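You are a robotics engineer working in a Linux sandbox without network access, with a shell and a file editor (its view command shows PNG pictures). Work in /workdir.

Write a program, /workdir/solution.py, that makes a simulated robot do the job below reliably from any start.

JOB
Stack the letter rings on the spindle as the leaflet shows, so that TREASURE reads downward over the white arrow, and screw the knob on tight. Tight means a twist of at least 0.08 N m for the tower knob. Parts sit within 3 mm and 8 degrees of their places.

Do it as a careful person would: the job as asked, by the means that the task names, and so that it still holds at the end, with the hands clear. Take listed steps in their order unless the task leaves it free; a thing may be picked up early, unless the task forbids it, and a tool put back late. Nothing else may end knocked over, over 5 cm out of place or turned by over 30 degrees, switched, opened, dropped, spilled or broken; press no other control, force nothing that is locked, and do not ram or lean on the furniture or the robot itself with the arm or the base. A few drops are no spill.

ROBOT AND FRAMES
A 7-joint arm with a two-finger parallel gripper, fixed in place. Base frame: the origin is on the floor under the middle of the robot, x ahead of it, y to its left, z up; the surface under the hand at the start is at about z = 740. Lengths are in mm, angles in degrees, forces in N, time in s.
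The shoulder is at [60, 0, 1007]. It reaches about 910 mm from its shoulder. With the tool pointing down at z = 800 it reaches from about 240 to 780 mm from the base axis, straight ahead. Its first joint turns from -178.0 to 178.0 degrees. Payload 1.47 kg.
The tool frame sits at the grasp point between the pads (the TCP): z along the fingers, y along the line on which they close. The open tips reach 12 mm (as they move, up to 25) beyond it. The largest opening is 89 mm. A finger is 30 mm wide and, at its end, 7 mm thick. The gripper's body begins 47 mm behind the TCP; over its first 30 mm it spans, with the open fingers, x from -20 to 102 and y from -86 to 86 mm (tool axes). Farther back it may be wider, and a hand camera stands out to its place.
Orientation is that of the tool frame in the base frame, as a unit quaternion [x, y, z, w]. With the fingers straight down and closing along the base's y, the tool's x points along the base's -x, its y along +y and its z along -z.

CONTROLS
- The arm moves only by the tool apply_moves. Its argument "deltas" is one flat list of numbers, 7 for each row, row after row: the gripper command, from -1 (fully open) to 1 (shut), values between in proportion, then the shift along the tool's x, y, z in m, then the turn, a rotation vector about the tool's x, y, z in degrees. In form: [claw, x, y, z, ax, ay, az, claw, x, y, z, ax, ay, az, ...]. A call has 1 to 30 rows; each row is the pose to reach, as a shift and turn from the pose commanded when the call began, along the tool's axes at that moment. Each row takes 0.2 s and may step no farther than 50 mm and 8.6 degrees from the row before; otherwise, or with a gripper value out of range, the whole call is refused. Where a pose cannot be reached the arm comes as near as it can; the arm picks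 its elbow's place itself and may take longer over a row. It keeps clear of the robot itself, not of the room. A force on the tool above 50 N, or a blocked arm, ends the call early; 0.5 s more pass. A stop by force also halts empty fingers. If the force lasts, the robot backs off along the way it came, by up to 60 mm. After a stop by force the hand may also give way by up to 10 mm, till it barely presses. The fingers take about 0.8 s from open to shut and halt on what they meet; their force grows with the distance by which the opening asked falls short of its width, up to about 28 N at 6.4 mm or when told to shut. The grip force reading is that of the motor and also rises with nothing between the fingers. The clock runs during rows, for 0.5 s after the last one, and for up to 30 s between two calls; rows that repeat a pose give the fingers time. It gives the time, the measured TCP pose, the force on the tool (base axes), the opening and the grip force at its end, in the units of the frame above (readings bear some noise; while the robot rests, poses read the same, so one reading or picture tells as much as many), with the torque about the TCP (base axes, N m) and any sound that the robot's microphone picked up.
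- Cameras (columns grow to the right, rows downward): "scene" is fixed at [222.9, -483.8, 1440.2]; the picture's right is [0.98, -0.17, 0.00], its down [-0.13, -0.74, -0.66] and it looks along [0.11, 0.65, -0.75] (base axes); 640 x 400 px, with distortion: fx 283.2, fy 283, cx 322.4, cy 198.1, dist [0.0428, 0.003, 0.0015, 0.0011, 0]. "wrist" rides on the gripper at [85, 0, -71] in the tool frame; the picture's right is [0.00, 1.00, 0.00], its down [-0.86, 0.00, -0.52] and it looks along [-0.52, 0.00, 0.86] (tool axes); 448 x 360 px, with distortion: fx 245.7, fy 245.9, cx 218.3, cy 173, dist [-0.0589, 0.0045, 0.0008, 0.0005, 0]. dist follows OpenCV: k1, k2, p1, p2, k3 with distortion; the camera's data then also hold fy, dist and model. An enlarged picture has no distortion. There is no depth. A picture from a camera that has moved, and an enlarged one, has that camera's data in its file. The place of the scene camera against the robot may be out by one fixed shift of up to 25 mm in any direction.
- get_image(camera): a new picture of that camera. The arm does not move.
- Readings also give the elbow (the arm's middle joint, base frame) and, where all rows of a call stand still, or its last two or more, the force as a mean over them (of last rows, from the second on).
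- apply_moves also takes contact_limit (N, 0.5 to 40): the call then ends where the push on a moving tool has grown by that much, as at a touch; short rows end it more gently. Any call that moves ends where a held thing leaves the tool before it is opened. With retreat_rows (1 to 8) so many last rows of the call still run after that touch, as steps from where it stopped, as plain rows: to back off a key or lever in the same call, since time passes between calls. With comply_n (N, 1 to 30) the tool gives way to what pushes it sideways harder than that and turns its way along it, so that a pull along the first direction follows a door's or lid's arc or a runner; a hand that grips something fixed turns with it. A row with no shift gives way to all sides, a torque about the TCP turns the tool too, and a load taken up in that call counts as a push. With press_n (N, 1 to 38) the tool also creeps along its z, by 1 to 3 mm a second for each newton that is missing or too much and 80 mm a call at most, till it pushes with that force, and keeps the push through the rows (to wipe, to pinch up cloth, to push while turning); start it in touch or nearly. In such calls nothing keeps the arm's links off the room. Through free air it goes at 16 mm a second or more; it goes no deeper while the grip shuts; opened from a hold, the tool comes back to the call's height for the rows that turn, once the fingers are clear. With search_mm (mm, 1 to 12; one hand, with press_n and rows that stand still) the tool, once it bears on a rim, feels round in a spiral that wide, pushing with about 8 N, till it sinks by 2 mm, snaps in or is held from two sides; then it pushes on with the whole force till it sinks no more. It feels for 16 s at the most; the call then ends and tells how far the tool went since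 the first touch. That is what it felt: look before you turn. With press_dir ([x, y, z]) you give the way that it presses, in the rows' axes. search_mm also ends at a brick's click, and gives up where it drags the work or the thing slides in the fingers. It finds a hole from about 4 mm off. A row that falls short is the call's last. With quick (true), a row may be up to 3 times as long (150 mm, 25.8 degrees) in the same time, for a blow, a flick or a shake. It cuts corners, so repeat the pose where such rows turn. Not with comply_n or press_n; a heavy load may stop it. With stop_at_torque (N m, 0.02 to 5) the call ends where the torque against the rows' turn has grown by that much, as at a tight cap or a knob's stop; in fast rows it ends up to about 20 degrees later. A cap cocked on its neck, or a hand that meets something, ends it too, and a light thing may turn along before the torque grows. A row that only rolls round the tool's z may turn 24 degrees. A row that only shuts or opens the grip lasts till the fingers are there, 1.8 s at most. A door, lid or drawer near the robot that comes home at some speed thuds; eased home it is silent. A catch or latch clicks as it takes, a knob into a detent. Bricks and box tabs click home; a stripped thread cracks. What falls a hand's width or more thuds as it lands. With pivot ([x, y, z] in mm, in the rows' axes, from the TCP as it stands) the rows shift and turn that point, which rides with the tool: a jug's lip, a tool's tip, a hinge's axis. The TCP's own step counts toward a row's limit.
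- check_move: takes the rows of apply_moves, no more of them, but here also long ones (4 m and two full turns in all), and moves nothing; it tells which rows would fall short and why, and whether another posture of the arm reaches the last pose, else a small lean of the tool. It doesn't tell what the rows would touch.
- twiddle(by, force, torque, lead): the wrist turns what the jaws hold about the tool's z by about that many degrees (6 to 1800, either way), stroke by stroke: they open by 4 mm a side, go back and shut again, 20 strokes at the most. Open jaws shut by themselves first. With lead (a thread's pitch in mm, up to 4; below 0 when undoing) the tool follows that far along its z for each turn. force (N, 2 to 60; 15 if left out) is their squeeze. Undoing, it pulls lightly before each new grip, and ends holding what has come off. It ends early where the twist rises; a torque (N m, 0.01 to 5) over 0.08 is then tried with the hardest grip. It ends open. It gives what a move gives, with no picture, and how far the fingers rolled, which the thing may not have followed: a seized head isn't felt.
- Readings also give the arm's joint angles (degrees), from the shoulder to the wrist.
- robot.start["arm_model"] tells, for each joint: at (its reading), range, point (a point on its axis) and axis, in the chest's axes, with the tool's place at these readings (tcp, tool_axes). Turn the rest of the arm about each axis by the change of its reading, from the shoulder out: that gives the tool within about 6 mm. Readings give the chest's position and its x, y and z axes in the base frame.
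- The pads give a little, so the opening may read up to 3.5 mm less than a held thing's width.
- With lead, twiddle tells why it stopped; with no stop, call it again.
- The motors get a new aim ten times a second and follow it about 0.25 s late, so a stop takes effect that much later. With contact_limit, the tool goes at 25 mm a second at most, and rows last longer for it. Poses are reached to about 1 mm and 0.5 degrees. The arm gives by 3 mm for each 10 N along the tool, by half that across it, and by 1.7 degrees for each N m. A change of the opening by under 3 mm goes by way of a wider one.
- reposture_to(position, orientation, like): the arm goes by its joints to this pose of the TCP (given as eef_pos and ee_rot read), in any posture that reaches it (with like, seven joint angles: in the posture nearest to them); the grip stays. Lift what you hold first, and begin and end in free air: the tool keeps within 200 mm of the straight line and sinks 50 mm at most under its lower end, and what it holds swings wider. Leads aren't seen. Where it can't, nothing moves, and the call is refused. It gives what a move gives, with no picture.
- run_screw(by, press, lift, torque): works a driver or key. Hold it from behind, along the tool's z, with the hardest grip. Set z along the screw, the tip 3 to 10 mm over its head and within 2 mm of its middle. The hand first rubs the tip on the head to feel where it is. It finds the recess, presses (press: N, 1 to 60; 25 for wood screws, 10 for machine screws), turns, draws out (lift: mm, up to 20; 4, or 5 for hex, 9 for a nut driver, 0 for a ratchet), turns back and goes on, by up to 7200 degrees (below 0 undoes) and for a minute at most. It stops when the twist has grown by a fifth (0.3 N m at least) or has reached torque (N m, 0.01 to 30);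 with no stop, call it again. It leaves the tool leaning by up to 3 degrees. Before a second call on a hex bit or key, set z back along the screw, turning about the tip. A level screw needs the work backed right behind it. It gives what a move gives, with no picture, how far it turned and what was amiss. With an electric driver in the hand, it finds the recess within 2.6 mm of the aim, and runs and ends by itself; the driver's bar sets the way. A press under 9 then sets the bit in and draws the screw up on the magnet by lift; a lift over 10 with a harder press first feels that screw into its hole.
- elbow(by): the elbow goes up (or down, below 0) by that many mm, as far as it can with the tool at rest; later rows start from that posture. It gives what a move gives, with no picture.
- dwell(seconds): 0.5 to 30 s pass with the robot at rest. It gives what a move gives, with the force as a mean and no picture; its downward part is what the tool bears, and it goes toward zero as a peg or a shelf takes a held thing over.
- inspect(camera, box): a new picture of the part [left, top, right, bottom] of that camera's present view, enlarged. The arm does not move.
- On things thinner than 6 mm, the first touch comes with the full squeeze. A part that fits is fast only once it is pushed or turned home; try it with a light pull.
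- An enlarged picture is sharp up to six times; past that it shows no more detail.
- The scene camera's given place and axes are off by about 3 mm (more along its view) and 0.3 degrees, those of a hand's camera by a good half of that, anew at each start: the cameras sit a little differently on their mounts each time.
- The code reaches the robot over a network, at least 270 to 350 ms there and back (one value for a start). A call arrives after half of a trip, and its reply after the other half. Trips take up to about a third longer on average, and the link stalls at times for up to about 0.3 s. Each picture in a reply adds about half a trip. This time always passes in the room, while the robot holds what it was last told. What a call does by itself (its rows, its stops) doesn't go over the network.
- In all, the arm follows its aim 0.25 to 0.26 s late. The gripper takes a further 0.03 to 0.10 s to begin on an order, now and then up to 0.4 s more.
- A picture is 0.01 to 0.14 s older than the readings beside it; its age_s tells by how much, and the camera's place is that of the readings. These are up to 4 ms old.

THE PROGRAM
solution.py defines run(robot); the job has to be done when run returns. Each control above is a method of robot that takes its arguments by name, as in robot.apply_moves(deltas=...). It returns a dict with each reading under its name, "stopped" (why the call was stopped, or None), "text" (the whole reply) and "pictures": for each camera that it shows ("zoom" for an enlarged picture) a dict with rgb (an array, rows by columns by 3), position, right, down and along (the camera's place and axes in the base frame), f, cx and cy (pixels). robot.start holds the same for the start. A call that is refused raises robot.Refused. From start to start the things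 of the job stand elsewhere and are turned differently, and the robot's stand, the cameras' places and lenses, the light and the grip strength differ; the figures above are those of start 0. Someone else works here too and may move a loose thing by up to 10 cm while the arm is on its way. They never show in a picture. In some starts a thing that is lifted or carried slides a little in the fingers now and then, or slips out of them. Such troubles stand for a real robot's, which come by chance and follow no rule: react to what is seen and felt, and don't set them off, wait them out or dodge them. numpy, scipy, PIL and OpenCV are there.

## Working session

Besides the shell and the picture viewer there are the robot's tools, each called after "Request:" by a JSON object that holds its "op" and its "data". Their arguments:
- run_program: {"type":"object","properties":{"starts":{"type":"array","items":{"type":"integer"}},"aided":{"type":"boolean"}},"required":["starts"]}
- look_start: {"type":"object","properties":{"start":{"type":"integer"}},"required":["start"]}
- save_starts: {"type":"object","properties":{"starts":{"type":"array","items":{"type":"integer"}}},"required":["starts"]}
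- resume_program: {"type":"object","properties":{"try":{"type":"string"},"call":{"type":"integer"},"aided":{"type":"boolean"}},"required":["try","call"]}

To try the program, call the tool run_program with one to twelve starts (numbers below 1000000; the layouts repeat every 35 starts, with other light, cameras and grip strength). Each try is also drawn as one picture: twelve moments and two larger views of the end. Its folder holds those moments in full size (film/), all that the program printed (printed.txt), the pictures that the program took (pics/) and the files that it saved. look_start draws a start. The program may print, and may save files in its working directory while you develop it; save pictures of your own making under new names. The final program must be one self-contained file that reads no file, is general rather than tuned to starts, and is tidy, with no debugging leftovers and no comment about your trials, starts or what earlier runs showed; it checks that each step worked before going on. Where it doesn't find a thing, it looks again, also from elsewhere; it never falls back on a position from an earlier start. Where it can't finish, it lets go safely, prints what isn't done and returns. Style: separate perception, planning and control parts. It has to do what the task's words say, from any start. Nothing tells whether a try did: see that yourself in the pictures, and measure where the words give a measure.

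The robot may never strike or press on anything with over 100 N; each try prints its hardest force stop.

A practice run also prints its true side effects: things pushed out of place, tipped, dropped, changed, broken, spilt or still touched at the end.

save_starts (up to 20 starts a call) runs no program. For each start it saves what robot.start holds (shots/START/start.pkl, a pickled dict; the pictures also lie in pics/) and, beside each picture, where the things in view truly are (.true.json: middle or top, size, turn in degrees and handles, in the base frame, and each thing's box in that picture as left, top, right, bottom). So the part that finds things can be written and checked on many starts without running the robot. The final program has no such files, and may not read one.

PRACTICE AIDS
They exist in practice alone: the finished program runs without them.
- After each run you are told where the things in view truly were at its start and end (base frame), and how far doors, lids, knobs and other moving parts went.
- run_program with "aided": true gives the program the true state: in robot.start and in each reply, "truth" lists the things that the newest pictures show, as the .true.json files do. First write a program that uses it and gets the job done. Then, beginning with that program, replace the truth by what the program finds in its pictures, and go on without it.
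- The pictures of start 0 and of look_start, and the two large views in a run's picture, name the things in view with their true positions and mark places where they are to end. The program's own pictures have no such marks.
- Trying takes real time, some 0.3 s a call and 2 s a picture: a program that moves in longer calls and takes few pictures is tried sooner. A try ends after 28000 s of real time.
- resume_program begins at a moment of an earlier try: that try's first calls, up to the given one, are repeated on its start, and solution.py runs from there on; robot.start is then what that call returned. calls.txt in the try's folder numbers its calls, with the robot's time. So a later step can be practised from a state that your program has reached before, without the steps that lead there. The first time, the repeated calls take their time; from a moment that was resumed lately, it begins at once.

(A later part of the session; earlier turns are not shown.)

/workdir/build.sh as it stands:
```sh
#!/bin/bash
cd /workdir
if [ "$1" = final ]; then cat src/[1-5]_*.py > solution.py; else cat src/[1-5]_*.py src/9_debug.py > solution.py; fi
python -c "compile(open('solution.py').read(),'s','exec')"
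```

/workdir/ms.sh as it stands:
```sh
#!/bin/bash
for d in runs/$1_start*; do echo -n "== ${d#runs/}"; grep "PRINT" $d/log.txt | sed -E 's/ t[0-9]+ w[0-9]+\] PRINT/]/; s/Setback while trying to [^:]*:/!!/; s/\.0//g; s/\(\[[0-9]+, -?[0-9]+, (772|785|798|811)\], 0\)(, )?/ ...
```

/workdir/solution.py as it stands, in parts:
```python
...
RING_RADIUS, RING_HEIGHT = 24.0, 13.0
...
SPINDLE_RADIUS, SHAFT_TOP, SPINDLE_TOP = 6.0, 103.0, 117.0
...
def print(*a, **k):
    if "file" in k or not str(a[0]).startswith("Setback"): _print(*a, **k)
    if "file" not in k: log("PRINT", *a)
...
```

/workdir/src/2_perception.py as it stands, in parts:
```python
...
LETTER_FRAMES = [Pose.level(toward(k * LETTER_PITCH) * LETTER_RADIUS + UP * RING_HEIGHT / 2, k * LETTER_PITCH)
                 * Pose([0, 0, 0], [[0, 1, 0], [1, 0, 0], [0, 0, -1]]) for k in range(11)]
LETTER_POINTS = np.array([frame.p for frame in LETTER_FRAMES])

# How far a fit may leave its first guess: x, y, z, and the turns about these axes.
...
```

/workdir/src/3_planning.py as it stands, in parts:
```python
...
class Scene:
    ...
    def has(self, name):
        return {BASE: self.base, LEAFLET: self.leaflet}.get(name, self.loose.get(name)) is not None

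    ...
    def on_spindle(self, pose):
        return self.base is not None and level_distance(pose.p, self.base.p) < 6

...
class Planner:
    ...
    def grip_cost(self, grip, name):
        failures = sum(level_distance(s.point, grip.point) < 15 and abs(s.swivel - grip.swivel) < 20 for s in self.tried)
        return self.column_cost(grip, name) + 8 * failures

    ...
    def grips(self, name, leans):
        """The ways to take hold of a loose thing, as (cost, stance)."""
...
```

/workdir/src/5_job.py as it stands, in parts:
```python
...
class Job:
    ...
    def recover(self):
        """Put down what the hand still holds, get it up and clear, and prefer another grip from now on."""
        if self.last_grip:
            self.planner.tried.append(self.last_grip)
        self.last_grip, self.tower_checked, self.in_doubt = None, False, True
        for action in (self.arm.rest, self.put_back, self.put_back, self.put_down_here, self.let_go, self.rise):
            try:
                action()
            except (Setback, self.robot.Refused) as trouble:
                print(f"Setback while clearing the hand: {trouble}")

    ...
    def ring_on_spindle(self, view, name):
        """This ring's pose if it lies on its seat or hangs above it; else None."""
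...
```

```bash
cd /workdir; ./ms.sh 030; for s in 2 4; do echo == $s; sed -n '/MESS knob/,$p' runs/030_start$s/log.txt | sed -E 's/ t[0-9]+ w[0-9]+\]/]/; s/  +/ /g; s/stopped in row//; s/the force on the tool changed by as much as was aske/F/' | grep -v "wrench\|holds" | cut -c1-150 | head -32; done
```

```text
== 030_start2
[97] MESS knob [ 594.8 -198.8  907.7] | [99] !! dropped | [137] OK
== 030_start4
[102] MESS knob [596.2 250.5 905.7] | [104] !! dropped | [120] !! the tower is not as it was | [186] OK
== 030_start6
[97] MESS knob [ 645.2 -150.3  898. ] | [99] !! dropped | [169] OK
== 2
[97] PRINT MESS knob [ 594.8 -198.8 907.7]
[99] PRINT Setback while trying to knob: dropped
[104] read_base -> (P[ 595.3 -200.2 765. ] h179.9 t0.0, True) [([595.0, -200.0, 811.0], -180.0)]
[105] read_knob P[ 595.3 -200.2 889. ] h0.0 t0.0 -> P[ 595.3 -200.1 889. ] h0.0 t0.0 TRUE [595.0, -200.0, 889.0] h-154 t0
[105] choose -> (S[ 595.3 -200.1 889. ] s5 l0, S[ 595.3 -200.2 891. ] s0 l0) 
[109] read_knob P[ 595.3 -200.1 889. ] h0.0 t0.0 -> P[ 595.7 -200.5 889. ] h0.0 t0.0 TRUE [595.0, -200.0, 889.0] h-154 t0
[111] take knob -> True 
[115] read_ring purple -> P[ 593.7 -199.6 771.5] h-179.6 t0.0 TRUE [594.0, -199.0, 772.0] h-179 t0
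[121] read_knob P[ 596.5 -200.5 906.5] h0.0 t0.0 -> P[ 596.5 -200.9 906.5] h0.0 t0.0 TRUE [597.0, -201.0, 907.0] h-16 t0
[121] knob_in_hand -> 0.368 
[126] STOP  3: F [595.6, -200.0, 909.9] [-0.6, 0.8, -0.4] [0.0, 0.0, -0.02] 28.6
[127] press {} [ 595.6 -200. 891.4] -> [ 596. -200. 891.3] [-2.0, 0.0, 5.0]
[128] SEARCH [-4.6, 1.7, -1.9]
[128] STOP  5: it sank and bears again, or is held from two sides; [591.6, -198.6, 907.9] [2.4, -1.8, 1.7] [-0.05, 0.26, -0.01] 28.6
[128] press {'search_mm': 5} [ 596. -200. 891.3] -> [ 591.8 -198.3 889.4] [2.4, -1.8, 1.7]
[129] roll 280.000 -> (280.000, None) 
[136] resists_pull -0.033 -> True 
[137] PRINT OK knob
== 4
[102] PRINT MESS knob [596.2 250.5 905.7]
[104] PRINT Setback while trying to knob: dropped
[109] read_base -> (P[594.6 250.8 765. ] h-179.9 t0.0, True) [([595.0, 250.0, 811.0], -180.0)]
[110] read_knob P[594.6 250.8 889. ] h0.0 t0.0 -> P[594.3 250.6 889. ] h0.0 t0.0 TRUE [595.0, 250.0, 889.0] h-121 t0
[110] choose -> (S[594.3 250.6 889. ] s5 l0, S[594.6 250.8 891. ] s0 l0) 
[114] read_knob P[594.3 250.6 889. ] h0.0 t0.0 -> P[595.8 251.3 889. ] h0.0 t0.0 TRUE [595.0, 250.0, 889.0] h-121 t0
[116] take knob -> True 
[120] read_ring purple -> P[590.6 252.1 771.5] h-179.1 t0.0 TRUE [591.0, 251.0, 772.0] h-179 t0
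[120] PRINT Setback while trying to knob: the tower is not as it was
[124] STOP  22: the force on the tool changed by as much as was ask [558.8, 102.5, 767.6] [-0.4, 0.1, -0.8] [0.02, 0.01, -0.02] 30.0
[129] read_base -> (P[590.5 252.2 765. ] h-179.6 t0.0, True) [([590.0, 251.0, 811.0], -180.0)]
[130] read_knob P[590.5 252.2 889. ] h0.0 t0.0 -> None 
[131] read_ring purple -> P[590.8 252.2 772.2] h-179.2 t0.4 TRUE [591.0, 251.0, 772.0] h-179 t0
[134] read_knob P[560. 107.5 749. ] h0.0 t0.0 -> P[559.3 103.5 749. ] h0.0 t0.0 TRUE [559.0, 103.0, 749.0] h-135 t0
[146] read_fallen knob -> P[559.5 103.4 748.1] h-0.0 t3.4 TRUE [559.0, 103.0, 749.0] h-135 t0
[146] read_knob P[559.5 103.4 749. ] h0.0 t0.0 -> P[559.1 103.4 749. ] h0.0 t0.0 TRUE [559.0, 103.0, 749.0] h-135 t0
[146] examine knob [559.27 103.52 749. ] -> True 
[146] choose -> (S[559.1 103.4 749. ] s48 l0, S[590.5 252.2 891. ] s0 l0) 
[150] read_knob P[559.1 103.4 749. ] h0.0 t0.0 -> P[559.2 104.1 749. ] h0.0 t0.0 TRUE [559.0, 103.0, 749.0] h-135 t0
[154] read_knob P[559.1 103.4 749. ] h0.0 t0.0 -> P[559.3 103.9 749. ] h0.0 t0.0 TRUE [559.0, 103.0, 749.0] h-135 t0
[156] take knob -> True 
[159] read_ring purple -> P[590.7 252. 771.5] h-179.1 t0.0 TRUE [591.0, 251.0, 772.0] h-179 t0
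[165] read_knob P[592.4 252.3 907.8] h0.0 t0.0 -> P[592.6 252.5 907.8] h0.0 t0.0 TRUE [593.0, 252.0, 908.0] h-30 t0
[165] knob_in_hand -> 0.277 
[170] STOP  3: F [590.2, 251.1, 907.0] [0.5, 0.5, 0.5] [0.01, 0.04, 0.02] 28.7
[171] press {} [590.1 251.1 888.5] -> [590. 251.1 888.5] [-1.1, -0.7, 3.5]
[172] roll 280.000 -> (280.000, None) 
[185] resists_pull -0.600 -> True 
[186] PRINT OK knob
```

```bash
cd /workdir; ./build.sh final; python -m pyflakes solution.py 2>&1 | head; awk 'length>122 {print FILENAME": "FNR": "length}' solution.py | wc -l; awk '{ if (length>m) m=length} END {print m}' solution.py; python - <<'E'
import ast,re,collections
s=open('/workdir/solution.py').read(); t=ast.parse(s)
names=collections.Counter(re.findall(r'[A-Za-z_][A-Za-z_0-9]*',s))
defs=set()
for n in ast.walk(t):
    if isinstance(n,(ast.FunctionDef,ast.ClassDef)): defs.add(n.name)
    if isinstance(n,ast.Assign):
        for x in ast.walk(n.targets[0]):
            if isinstance(x,ast.Name): defs.add(x.id)
            if isinstance(x,ast.Attribute): defs.add(x.attr)
    if isinstance(n,(ast.Import,ast.ImportFrom)):
        for a in n.names: defs.add((a.asname or a.name).split('.')[0])
print([d for d in defs if names[d]<2])
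E
grep -n "open(\|truth\|pickle\|start [0-9]\|TODO" solution.py; wc solution.py; awk 'length>122 {print FNR": "$0}' solution.py
```

```text
python3.13: No module named pyflakes
3
124
['LETTER_POINTS', '__mul__', '__call__']
 1907 10647 92156 solution.py
453:     radius = np.select([sight[:, 2] < stacked * RING_HEIGHT, sight[:, 2] < SPINDLE_TOP], [RING_RADIUS, SPINDLE_RADIUS + 3])
1063:                     grips.append((self.grip_cost(grip, name) + raised / 2 + abs(along) / 30 + depth / 5, grip, tip, slant))
1560:             ring = None if scene.has(name) and not scene.on_spindle(scene.loose[name]) else self.ring_on_spindle(view, name)
```

```bash
cd /workdir; python - <<'E'
def sub(f, a, b):
    s=open(f).read(); assert s.count(a)==1, (f,a,s.count(a)); open(f,'w').write(s.replace(a,b))
V,P,C,J='src/2_perception.py','src/3_planning.py','src/4_control.py','src/5_job.py'
sub(V,'LETTER_POINTS = np.array([frame.p for frame in LETTER_FRAMES])\n','')
sub(V,'''    radius = np.select([sight[:, 2] < stacked * RING_HEIGHT, sight[:, 2] < SPINDLE_TOP], [RING_RADIUS, SPINDLE_RADIUS + 3])
''','''    heights = sight[:, 2]
    radius = np.select([heights < stacked * RING_HEIGHT, heights < SPINDLE_TOP], [RING_RADIUS, SPINDLE_RADIUS + 3])
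''')
sub(P,'''                    grips.append((self.grip_cost(grip, name) + raised / 2 + abs(along) / 30 + depth / 5, grip, tip, slant))
''','''                    cost = self.grip_cost(grip, name) + raised / 2 + abs(along) / 30 + depth / 5
                    grips.append((cost, grip, tip, slant))
''')
sub(J,'''            ring = None if scene.has(name) and not scene.on_spindle(scene.loose[name]) else self.ring_on_spindle(view, name)
''','''            elsewhere = scene.has(name) and not scene.on_spindle(scene.loose[name])
            ring = None if elsewhere else self.ring_on_spindle(view, name)
''')
sub(J,'''        """Put down what the hand still holds, get it up and clear, and prefer another grip from now on."""
''','''        """Put down what the hand still holds, get it up and clear, and prefer another grip from now on.

        Putting back gets a second go, from wherever the first has left the arm."""
''')
E
./build.sh final; awk 'length>120 {print FNR": "length}' solution.py | tr '\n' ' '; sed -n '/def check_tower/,/def ring_on_spindle/p;/def run_down/,$p' solution.py
```

```text
559: 122 941: 121 1070: 121 1263: 122 1790: 122 1806: 122 1877: 122     def check_tower(self):
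        """Measure the base, and see what lies uppermost on the spindle and, if it is a ring, whether it is seated."""
        if self.tower_checked:
            return
        scene, view = self.scene, self.measure_base()
        self.tower_checked = True
        if self.screwed:
            return
        if not scene.has(KNOB) and self.read_loose(view, KNOB, Pose(scene.base([0, 0, THREAD_START])), reach=4):
            return
        for name in scene.order[max(scene.stacked - 1, 0):scene.stacked + 1][::-1]:
            elsewhere = scene.has(name) and not scene.on_spindle(scene.loose[name])
            ring = None if elsewhere else self.ring_on_spindle(view, name)
            if ring is not None:
                level = scene.order.index(name)
                seated = scene.is_seated(name, ring, HEADING_TOLERANCE + (level < scene.stacked))
                scene.stacked = level + seated
                self.note(name, None if seated else ring)
                return

    def ring_on_spindle(self, view, name):
    def run_down(self):
        """Screw the knob down stroke by stroke till the torque rises; slowly near the end, not to jerk the base round."""
        arm = self.arm
        while self.screwed < THREAD_TURN + 720:
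            far = THREAD_TURN - 100 - self.screwed
            most, step, torque = (far, 18, 0.1) if far > 10 else (80, 3, 0.06)
            angle, stopped = arm.roll(min(most, arm.swivel + STROKE_SWIVEL), step, THREAD_LEAD, stop_at_torque=torque)
            self.screwed += angle
            if stopped and "torque" not in stopped:
                raise Setback(stopped)
            if stopped and self.screwed > THREAD_TURN - 720:
                return
            if stopped and self.torque_after(5) > 0.06:
                raise Setback("the knob jams before it is down")
            if arm.swivel < 20 - STROKE_SWIVEL:
                self.grip_anew()
        self.screwed = THREAD_TURN
        raise Setback("the knob turns without getting tight")

    def torque_after(self, angle):
        """Turn the knob a little farther, and tell the torque with which it resists."""
        self.arm.roll(angle, 1.5)
        return self.arm.wrench(4)[1]

    def tighten(self):
        """Turn in small steps till the torque is reached, pressing down so that the loose base doesn't turn along."""
        arm = self.arm
        if arm.swivel < 80 - STROKE_SWIVEL:
            self.grip_anew()
        arm.move(arm.stance.at_height(arm.stance.point[2] - 2.5))
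        if not any(self.torque_after(1.5) >= TIGHT for _ in range(40)):
            raise Setback("the knob doesn't get tight")


def run(robot):
    Job(robot).run()
```

```bash
cd /workdir && ls && wc solution.py && cat build.sh && python -c "import ast;ast.parse(open('solution.py').read())" && grep -n "open(\|np.load\|imwrite\|truth" solution.py | head
```

```text
build.sh
dev
exp.sh
lg.sh
mon.sh
ms.sh
pics
runs
shots
sm.sh
solution.py
src
src_old1
src_old2
start0
 1911 10662 92259 solution.py
#!/bin/bash
cd /workdir
if [ "$1" = final ]; then cat src/[1-5]_*.py > solution.py; else cat src/[1-5]_*.py src/9_debug.py > solution.py; fi
python -c "compile(open('solution.py').read(),'s','exec')"
```

Request:
{"op": "run_program", "data": {"starts": [100,101,102,103,104,105,106,107,108,109,110,111]}}

```text
start 100: the program ran to its end; ended at 800 s after 415 calls; force stops 0; side effects: none; picture: runs/031_start100/film.png
truly, at the start (base frame, mm): letter ring middle [662.0, 330.0, 746.0], turned -176.0 degrees; letter ring middle [466.0, 233.0, 746.0], turned -78.0 degrees; letter ring middle [511.0, -41.0, 746.0], turned -50.0 degrees; letter ring middle [571.0, 468.0, 746.0], turned -101.0 degrees; letter ring middle [705.0, 192.0, 746.0], turned 42.0 degrees; letter ring middle [659.0, 38.0, 746.0], turned 83.0 degrees; letter ring middle [549.0, 331.0, 746.0], turned 95.0 degrees; letter ring middle [697.0, 414.0, 746.0], turned -95.0 degrees; tower knob middle [485.0, 80.0, 749.0], turned 139.0 degrees; code tower base middle [595.0, 200.0, 811.0], turned -90.0 degrees
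truly, at the end (base frame, mm): letter ring middle [594.0, 197.0, 772.0], turned -94.0 degrees; letter ring middle [594.0, 197.0, 785.0], turned -93.0 degrees; letter ring middle [594.0, 197.0, 798.0], turned -93.0 degrees; letter ring middle [594.0, 198.0, 811.0], turned -93.0 degrees; letter ring middle [594.0, 198.0, 824.0], turned -93.0 degrees; letter ring middle [594.0, 197.0, 837.0], turned -93.0 degrees; letter ring middle [594.0, 197.0, 850.0], turned -93.0 degrees; letter ring middle [594.0, 197.0, 863.0], turned -93.0 degrees; tower knob middle [594.0, 198.0, 881.0], turned -78.0 degrees; code tower base middle [594.0, 198.0, 811.0], turned -94.0 degrees
Done: TREASURE stands over the arrow and the knob is tight.

start 101: the program ran to its end; ended at 1021 s after 533 calls; force stops 0; side effects: none; picture: runs/031_start101/film.png
truly, at the start (base frame, mm): letter ring middle [567.0, 351.0, 746.0], turned -51.0 degrees; letter ring middle [702.0, 321.0, 746.0], turned 103.0 degrees; letter ring middle [680.0, 78.0, 746.0], turned 59.0 degrees; letter ring middle [613.0, 505.0, 746.0], turned -3.0 degrees; letter ring middle [468.0, 106.0, 746.0], turned -94.0 degrees; letter ring middle [760.0, 169.0, 746.0], turned 89.0 degrees; letter ring middle [792.0, -59.0, 746.0], turned 15.0 degrees; letter ring middle [435.0, 377.0, 746.0], turned 103.0 degrees; tower knob middle [655.0, -30.0, 749.0], turned 132.0 degrees; type block middle [530.0, -249.0, 756.0], turned -86.0 degrees; type block middle [530.0, -302.0, 756.0], turned -86.0 degrees; type block middle [586.0, -249.0, 756.0], turned -90.0 degrees; type block middle [530.0, -355.0, 756.0], turned -93.0 degrees; type block middle [586.0, -302.0, 756.0], turned -89.0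 degrees; type block middle [586.0, -355.0, 756.0], turned -98.0 degrees; type block middle [642.0, -249.0, 756.0], turned -88.0 degrees
truly, at the end (base frame, mm): letter ring middle [644.0, 200.0, 772.0], turned -89.0 degrees; letter ring middle [644.0, 200.0, 785.0], turned -88.0 degrees; letter ring middle [644.0, 200.0, 798.0], turned -88.0 degrees; letter ring middle [644.0, 200.0, 811.0], turned -88.0 degrees; letter ring middle [644.0, 200.0, 824.0], turned -89.0 degrees; letter ring middle [644.0, 200.0, 837.0], turned -89.0 degrees; letter ring middle [644.0, 200.0, 850.0], turned -89.0 degrees; letter ring middle [644.0, 200.0, 863.0], turned -88.0 degrees; tower knob middle [644.0, 200.0, 881.0], turned -67.0 degrees; code tower base middle [644.0, 200.0, 811.0], turned -89.0 degrees
Setback while trying to stack the green ring: the green is not where it was
Done: TREASURE stands over the arrow and the knob is tight.

start 102: the program ran to its end; ended at 815 s after 449 calls; force stops 0; side effects: none; picture: runs/031_start102/film.png
truly, at the start (base frame, mm): letter ring middle [627.0, 335.0, 746.0], turned 100.0 degrees; letter ring middle [493.0, 233.0, 746.0], turned 110.0 degrees; letter ring middle [548.0, -39.0, 746.0], turned 125.0 degrees; letter ring middle [717.0, 402.0, 746.0], turned 166.0 degrees; letter ring middle [639.0, 409.0, 746.0], turned -93.0 degrees; letter ring middle [638.0, 61.0, 746.0], turned -160.0 degrees; letter ring middle [482.0, 119.0, 746.0], turned -147.0 degrees; letter ring middle [506.0, 379.0, 746.0], turned 125.0 degrees; tower knob middle [743.0, 26.0, 749.0], turned -115.0 degrees; type block middle [530.0, -249.0, 756.0], turned -86.0 degrees; type block middle [586.0, -249.0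, 756.0], turned -90.0 degrees; type block middle [530.0, -302.0, 756.0], turned -86.0 degrees
truly, at the end (base frame, mm): letter ring middle [645.0, 200.0, 772.0], turned -90.0 degrees; letter ring middle [644.0, 200.0, 785.0], turned -90.0 degrees; letter ring middle [645.0, 201.0, 798.0], turned -90.0 degrees; letter ring middle [644.0, 200.0, 811.0], turned -90.0 degrees; letter ring middle [645.0, 201.0, 824.0], turned -90.0 degrees; letter ring middle [645.0, 200.0, 837.0], turned -90.0 degrees; letter ring middle [645.0, 200.0, 850.0], turned -90.0 degrees; letter ring middle [645.0, 200.0, 863.0], turned -87.0 degrees; tower knob middle [645.0, 200.0, 881.0], turned 45.0 degrees; code tower base middle [645.0, 200.0, 811.0], turned -90.0 degrees
Done: TREASURE stands over the arrow and the knob is tight.

start 103: the program ran to its end; ended at 895 s after 498 calls; force stops 0; side effects: none; picture: runs/031_start103/film.png
truly, at the start (base frame, mm): letter ring middle [664.0, 69.0, 746.0], turned -9.0 degrees; letter ring middle [626.0, 336.0, 746.0], turned 26.0 degrees; letter ring middle [395.0, 58.0, 746.0], turned -104.0 degrees; letter ring middle [711.0, 266.0, 746.0], turned 116.0 degrees; letter ring middle [388.0, 264.0, 746.0], turned 109.0 degrees; letter ring middle [513.0, 47.0, 746.0], turned -39.0 degrees; letter ring middle [676.0, -41.0, 746.0], turned 118.0 degrees; letter ring middle [469.0, 151.0, 746.0], turned 174.0 degrees; tower knob middle [725.0, 99.0, 749.0], turned 169.0 degrees; type block middle [480.0, -249.0, 756.0], turned -86.0 degrees; type block middle [536.0, -249.0, 756.0], turned -90.0 degrees; type block middle [480.0, -302.0, 756.0], turned -86.0 degrees; type block middle [592.0,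 -249.0, 756.0], turned -88.0 degrees; type block middle [536.0, -302.0, 756.0], turned -89.0 degrees; type block middle [592.0, -302.0, 756.0], turned -98.0 degrees; type block middle [480.0, -355.0, 756.0], turned -93.0 degrees
truly, at the end (base frame, mm): letter ring middle [595.0, 200.0, 772.0], turned -90.0 degrees; letter ring middle [595.0, 200.0, 785.0], turned -90.0 degrees; letter ring middle [595.0, 200.0, 798.0], turned -90.0 degrees; letter ring middle [595.0, 200.0, 811.0], turned -90.0 degrees; letter ring middle [595.0, 200.0, 824.0], turned -90.0 degrees; letter ring middle [595.0, 200.0, 837.0], turned -90.0 degrees; letter ring middle [595.0, 200.0, 850.0], turned -90.0 degrees; letter ring middle [595.0, 200.0, 863.0], turned -92.0 degrees; tower knob middle [595.0, 200.0, 881.0], turned 162.0 degrees; code tower base middle [595.0, 200.0, 811.0], turned -90.0 degrees
Done: TREASURE stands over the arrow and the knob is tight.

start 104: the program ran to its end; ended at 806 s after 436 calls; force stops 0; side effects: none; picture: runs/031_start104/film.png
truly, at the start (base frame, mm): letter ring middle [512.0, 117.0, 746.0], turned -130.0 degrees; letter ring middle [603.0, 187.0, 746.0], turned 122.0 degrees; letter ring middle [674.0, 97.0, 746.0], turned 131.0 degrees; letter ring middle [496.0, 217.0, 746.0], turned -2.0 degrees; letter ring middle [450.0, 475.0, 746.0], turned 62.0 degrees; letter ring middle [714.0, 378.0, 746.0], turned 171.0 degrees; letter ring middle [545.0, 445.0, 746.0], turned -20.0 degrees; letter ring middle [664.0, 463.0, 746.0], turned -7.0 degrees; tower knob middle [564.0, -13.0, 749.0], turned 61.0 degrees; code tower base middle [595.0, 300.0, 811.0], turned -90.0 degrees
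truly, at the end (base frame, mm): letter ring middle [596.0, 301.0, 772.0], turned -93.0 degrees; letter ring middle [596.0, 301.0, 785.0], turned -92.0 degrees; letter ring middle [596.0, 301.0, 798.0], turned -92.0 degrees; letter ring middle [596.0, 301.0, 811.0], turned -92.0 degrees; letter ring middle [596.0, 301.0, 824.0], turned -92.0 degrees; letter ring middle [596.0, 301.0, 837.0], turned -92.0 degrees; letter ring middle [596.0, 301.0, 850.0], turned -92.0 degrees; letter ring middle [596.0, 301.0, 863.0], turned -92.0 degrees; tower knob middle [596.0, 301.0, 881.0], turned -131.0 degrees; code tower base middle [596.0, 301.0, 811.0], turned -92.0 degrees
Done: TREASURE stands over the arrow and the knob is tight.

start 105: the program ran to its end; ended at 889 s after 487 calls; force stops 0; side effects: none; picture: runs/031_start105/film.png
truly, at the start (base frame, mm): letter ring middle [626.0, 64.0, 746.0], turned 75.0 degrees; letter ring middle [591.0, 364.0, 746.0], turned -49.0 degrees; letter ring middle [364.0, 112.0, 746.0], turned 136.0 degrees; letter ring middle [436.0, 221.0, 746.0], turned -20.0 degrees; letter ring middle [710.0, 332.0, 746.0], turned 87.0 degrees; letter ring middle [445.0, 4.0, 746.0], turned 26.0 degrees; letter ring middle [466.0, 98.0, 746.0], turned -133.0 degrees; letter ring middle [477.0, 471.0, 746.0], turned -86.0 degrees; tower knob middle [603.0, -115.0, 749.0], turned 5.0 degrees; code tower base middle [595.0, 200.0, 811.0], turned -90.0 degrees; type block middle [480.0, -249.0, 756.0], turned -86.0 degrees; type block middle [536.0, -249.0, 756.0], turned -90.0 degrees; type block middle [592.0, -249.0, 756.0], turned -88.0 degrees; type block middle [480.0, -302.0, 756.0], turned -86.0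 degrees
truly, at the end (base frame, mm): letter ring middle [597.0, 199.0, 772.0], turned -91.0 degrees; letter ring middle [597.0, 199.0, 785.0], turned -91.0 degrees; letter ring middle [597.0, 199.0, 798.0], turned -91.0 degrees; letter ring middle [597.0, 199.0, 811.0], turned -91.0 degrees; letter ring middle [597.0, 199.0, 824.0], turned -91.0 degrees; letter ring middle [596.0, 198.0, 837.0], turned -91.0 degrees; letter ring middle [596.0, 198.0, 850.0], turned -91.0 degrees; letter ring middle [596.0, 198.0, 863.0], turned -91.0 degrees; tower knob middle [596.0, 199.0, 881.0], turned 177.0 degrees; code tower base middle [596.0, 199.0, 811.0], turned -92.0 degrees
Done: TREASURE stands over the arrow and the knob is tight.

start 106: the program ran to its end; ended at 836 s after 451 calls; force stops 0; side effects: none; picture: runs/031_start106/film.png
truly, at the start (base frame, mm): letter ring middle [391.0, -206.0, 746.0], turned 154.0 degrees; letter ring middle [503.0, -122.0, 746.0], turned -108.0 degrees; letter ring middle [666.0, -227.0, 746.0], turned 45.0 degrees; letter ring middle [541.0, -32.0, 746.0], turned 50.0 degrees; letter ring middle [678.0, 261.0, 746.0], turned -168.0 degrees; letter ring middle [764.0, -291.0, 746.0], turned -162.0 degrees; letter ring middle [575.0, -332.0, 746.0], turned 69.0 degrees; letter ring middle [670.0, 107.0, 746.0], turned 143.0 degrees; tower knob middle [442.0, 17.0, 749.0], turned 62.0 degrees; code tower base middle [645.0, -50.0, 811.0], turned -90.0 degrees
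truly, at the end (base frame, mm): letter ring middle [644.0, -52.0, 772.0], turned -91.0 degrees; letter ring middle [644.0, -51.0, 785.0], turned -92.0 degrees; letter ring middle [644.0, -51.0, 798.0], turned -91.0 degrees; letter ring middle [644.0, -51.0, 811.0], turned -91.0 degrees; letter ring middle [644.0, -51.0, 824.0], turned -91.0 degrees; letter ring middle [644.0, -52.0, 837.0], turned -91.0 degrees; letter ring middle [644.0, -51.0, 850.0], turned -91.0 degrees; letter ring middle [644.0, -51.0, 863.0], turned -91.0 degrees; tower knob middle [644.0, -51.0, 881.0], turned -165.0 degrees; code tower base middle [644.0, -51.0, 811.0], turned -92.0 degrees
Done: TREASURE stands over the arrow and the knob is tight.

start 107: the program ran to its end; ended at 841 s after 447 calls; force stops 0; side effects: none; picture: runs/031_start107/film.png
truly, at the start (base frame, mm): letter ring middle [723.0, -151.0, 746.0], turned 119.0 degrees; letter ring middle [559.0, 22.0, 746.0], turned -92.0 degrees; letter ring middle [498.0, -90.0, 746.0], turned 172.0 degrees; letter ring middle [695.0, -341.0, 746.0], turned -151.0 degrees; letter ring middle [697.0, 120.0, 746.0], turned 163.0 degrees; letter ring middle [384.0, -212.0, 746.0], turned -154.0 degrees; letter ring middle [615.0, -403.0, 746.0], turned 5.0 degrees; letter ring middle [706.0, -60.0, 746.0], turned -29.0 degrees; tower knob middle [689.0, -271.0, 749.0], turned 148.0 degrees; code tower base middle [595.0, -200.0, 811.0], turned -90.0 degrees
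truly, at the end (base frame, mm): letter ring middle [596.0, -201.0, 772.0], turned -91.0 degrees; letter ring middle [596.0, -200.0, 785.0], turned -91.0 degrees; letter ring middle [596.0, -200.0, 798.0], turned -91.0 degrees; letter ring middle [596.0, -201.0, 811.0], turned -91.0 degrees; letter ring middle [596.0, -201.0, 824.0], turned -91.0 degrees; letter ring middle [596.0, -201.0, 837.0], turned -91.0 degrees; letter ring middle [596.0, -200.0, 850.0], turned -91.0 degrees; letter ring middle [596.0, -201.0, 863.0], turned -91.0 degrees; tower knob middle [596.0, -201.0, 881.0], turned -64.0 degrees; code tower base middle [596.0, -201.0, 811.0], turned -91.0 degrees
Done: TREASURE stands over the arrow and the knob is tight.

start 108: the program ran to its end; ended at 890 s after 497 calls; force stops 0; side effects: none; picture: runs/031_start108/film.png
truly, at the start (base frame, mm): letter ring middle [563.0, -15.0, 746.0], turned 120.0 degrees; letter ring middle [522.0, 377.0, 746.0], turned -112.0 degrees; letter ring middle [454.0, 41.0, 746.0], turned -44.0 degrees; letter ring middle [601.0, 293.0, 746.0], turned 128.0 degrees; letter ring middle [650.0, 379.0, 746.0], turned -44.0 degrees; letter ring middle [656.0, -227.0, 746.0], turned -72.0 degrees; letter ring middle [545.0, -138.0, 746.0], turned 93.0 degrees; letter ring middle [435.0, 125.0, 746.0], turned -158.0 degrees; tower knob middle [718.0, -106.0, 749.0], turned -1.0 degrees; type block middle [480.0, -349.0, 756.0], turned -86.0 degrees; type block middle [536.0, -349.0, 756.0], turned -90.0 degrees; type block middle [480.0, -402.0, 756.0], turned -86.0 degrees; type block middle [536.0, -402.0, 756.0], turned -89.0 degrees; type block middle [592.0, -349.0, 756.0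], turned -88.0 degrees; type block middle [480.0, -455.0, 756.0], turned -93.0 degrees; type block middle [592.0, -402.0, 756.0], turned -98.0 degrees
truly, at the end (base frame, mm): letter ring middle [596.0, 100.0, 772.0], turned -90.0 degrees; letter ring middle [595.0, 100.0, 785.0], turned -90.0 degrees; letter ring middle [595.0, 100.0, 798.0], turned -90.0 degrees; letter ring middle [595.0, 100.0, 811.0], turned -90.0 degrees; letter ring middle [595.0, 100.0, 824.0], turned -90.0 degrees; letter ring middle [595.0, 100.0, 837.0], turned -90.0 degrees; letter ring middle [595.0, 100.0, 850.0], turned -88.0 degrees; letter ring middle [595.0, 100.0, 863.0], turned -87.0 degrees; tower knob middle [595.0, 100.0, 881.0], turned 149.0 degrees; code tower base middle [595.0, 100.0, 811.0], turned -90.0 degrees; leaflet middle [848.0, 173.0, 873.0], turned -88.0 degrees
Done: TREASURE stands over the arrow and the knob is tight.

start 109: the program ran to its end; ended at 870 s after 478 calls; force stops 0; side effects: none; picture: runs/031_start109/film.png
truly, at the start (base frame, mm): letter ring middle [558.0, 101.0, 746.0], turned 68.0 degrees; letter ring middle [693.0, 360.0, 746.0], turned -154.0 degrees; letter ring middle [445.0, 4.0, 746.0], turned -136.0 degrees; letter ring middle [674.0, 114.0, 746.0], turned 31.0 degrees; letter ring middle [390.0, 178.0, 746.0], turned -94.0 degrees; letter ring middle [623.0, -49.0, 746.0], turned 90.0 degrees; letter ring middle [497.0, 382.0, 746.0], turned 68.0 degrees; letter ring middle [517.0, 540.0, 746.0], turned -80.0 degrees; tower knob middle [425.0, 279.0, 749.0], turned -162.0 degrees; type block middle [480.0, -199.0, 756.0], turned -86.0 degrees; type block middle [536.0, -199.0,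 756.0], turned -90.0 degrees; type block middle [592.0, -199.0, 756.0], turned -88.0 degrees; type block middle [480.0, -252.0, 756.0], turned -86.0 degrees; type block middle [536.0, -252.0, 756.0], turned -89.0 degrees; type block middle [592.0, -252.0, 756.0], turned -98.0 degrees; code tower base middle [595.0, 250.0, 811.0], turned -90.0 degrees
truly, at the end (base frame, mm): letter ring middle [595.0, 250.0, 772.0], turned -90.0 degrees; letter ring middle [596.0, 250.0, 785.0], turned -90.0 degrees; letter ring middle [596.0, 250.0, 798.0], turned -90.0 degrees; letter ring middle [596.0, 250.0, 811.0], turned -90.0 degrees; letter ring middle [596.0, 250.0, 824.0], turned -90.0 degrees; letter ring middle [596.0, 250.0, 837.0], turned -90.0 degrees; letter ring middle [595.0, 251.0, 850.0], turned -90.0 degrees; letter ring middle [595.0, 250.0, 863.0], turned -90.0 degrees; tower knob middle [595.0, 250.0, 881.0], turned -28.0 degrees; code tower base middle [595.0, 250.0, 811.0], turned -90.0 degrees
Done: TREASURE stands over the arrow and the knob is tight.

start 110: the program ran to its end; ended at 894 s after 478 calls; force stops 0; side effects: none; picture: runs/031_start110/film.png
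truly, at the start (base frame, mm): letter ring middle [673.0, -275.0, 746.0], turned 104.0 degrees; letter ring middle [609.0, 93.0, 746.0], turned -128.0 degrees; letter ring middle [720.0, -74.0, 746.0], turned -54.0 degrees; letter ring middle [486.0, 87.0, 746.0], turned -67.0 degrees; letter ring middle [461.0, -55.0, 746.0], turned -166.0 degrees; letter ring middle [526.0, -337.0, 746.0], turned 179.0 degrees; letter ring middle [457.0, -206.0, 746.0], turned 169.0 degrees; letter ring middle [699.0, 21.0, 746.0], turned 13.0 degrees; tower knob middle [722.0, 119.0, 749.0], turned -13.0 degrees; code tower base middle [595.0, -100.0, 811.0], turned -90.0 degrees; type block middle [480.0, -549.0, 756.0], turned -86.0 degrees; type block middle [536.0, -549.0, 756.0], turned -90.0 degrees
truly, at the end (base frame, mm): letter ring middle [596.0, -101.0, 772.0], turned -93.0 degrees; letter ring middle [596.0, -101.0, 785.0], turned -93.0 degrees; letter ring middle [596.0, -100.0, 798.0], turned -93.0 degrees; letter ring middle [596.0, -101.0, 811.0], turned -93.0 degrees; letter ring middle [596.0, -101.0, 824.0], turned -93.0 degrees; letter ring middle [596.0, -101.0, 837.0], turned -93.0 degrees; letter ring middle [596.0, -101.0, 850.0], turned -93.0 degrees; letter ring middle [596.0, -101.0, 863.0], turned -93.0 degrees; tower knob middle [596.0, -100.0, 881.0], turned 64.0 degrees; code tower base middle [596.0, -100.0, 811.0], turned -93.0 degrees; leaflet middle [869.0, -100.0, 873.0], turned -90.0 degrees
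Done: TREASURE stands over the arrow and the knob is tight.

start 111: the program ran to its end; ended at 859 s after 458 calls; force stops 0; side effects: none; picture: runs/031_start111/film.png
truly, at the start (base frame, mm): letter ring middle [628.0, -276.0, 746.0], turned -13.0 degrees; letter ring middle [643.0, -23.0, 746.0], turned -98.0 degrees; letter ring middle [528.0, -71.0, 746.0], turned 46.0 degrees; letter ring middle [642.0, 62.0, 746.0], turned -51.0 degrees; letter ring middle [705.0, 155.0, 746.0], turned -97.0 degrees; letter ring middle [770.0, -392.0, 746.0], turned 164.0 degrees; letter ring middle [452.0, -252.0, 746.0], turned -7.0 degrees; letter ring middle [525.0, 105.0, 746.0], turned 150.0 degrees; tower knob middle [727.0, -23.0, 749.0], turned 28.0 degrees; code tower base middle [645.0, -150.0, 811.0], turned -90.0 degrees
truly, at the end (base frame, mm): letter ring middle [646.0, -149.0, 772.0], turned -90.0 degrees; letter ring middle [646.0, -149.0, 785.0], turned -90.0 degrees; letter ring middle [646.0, -149.0, 798.0], turned -90.0 degrees; letter ring middle [646.0, -149.0, 811.0], turned -90.0 degrees; letter ring middle [646.0, -149.0, 824.0], turned -90.0 degrees; letter ring middle [646.0, -149.0, 837.0], turned -90.0 degrees; letter ring middle [646.0, -149.0, 850.0], turned -91.0 degrees; letter ring middle [646.0, -150.0, 863.0], turned -90.0 degrees; tower knob middle [646.0, -149.0, 881.0], turned 152.0 degrees; code tower base middle [646.0, -149.0, 811.0], turned -91.0 degrees
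Done: TREASURE stands over the arrow and the knob is tight.
```

```bash
cd /workdir && ls runs/031_start100 runs/031_start100/film && ls runs/031_start100/pics | tail -8 && cat runs/031_start10*/printed.txt runs/031_start11*/printed.txt; tail -12 runs/031_start100/calls.txt
```

```text
runs/031_start100:
calls.txt
film
film.png
pics
printed.txt
solution.py

runs/031_start100/film:
00_0s.png
01_23s.png
02_65s.png
03_99s.png
04_137s.png
05_175s.png
06_247s.png
07_309s.png
08_403s.png
09_499s.png
10_691s.png
11_800s.png
360_wrist.json
360_wrist.png
361_zoom.json
361_zoom.png
381_wrist.json
381_wrist.png
382_zoom.json
382_zoom.png
Done: TREASURE stands over the arrow and the knob is tight.
Setback while trying to stack the green ring: the green is not where it was
Done: TREASURE stands over the arrow and the knob is tight.
Done: TREASURE stands over the arrow and the knob is tight.
Done: TREASURE stands over the arrow and the knob is tight.
Done: TREASURE stands over the arrow and the knob is tight.
Done: TREASURE stands over the arrow and the knob is tight.
Done: TREASURE stands over the arrow and the knob is tight.
Done: TREASURE stands over the arrow and the knob is tight.
Done: TREASURE stands over the arrow and the knob is tight.
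Done: TREASURE stands over the arrow and the knob is tight.
Done: TREASURE stands over the arrow and the knob is tight.
Done: TREASURE stands over the arrow and the knob is tight.
404 781.9 s dwell
405 783.2 s dwell
406 784.5 s dwell
407 785.9 s dwell
408 787.1 s apply_moves
409 788.4 s dwell
410 789.8 s dwell
411 791.1 s dwell
412 792.4 s dwell
413 794.5 s apply_moves
414 796.1 s apply_moves
415 799.6 s apply_moves
```

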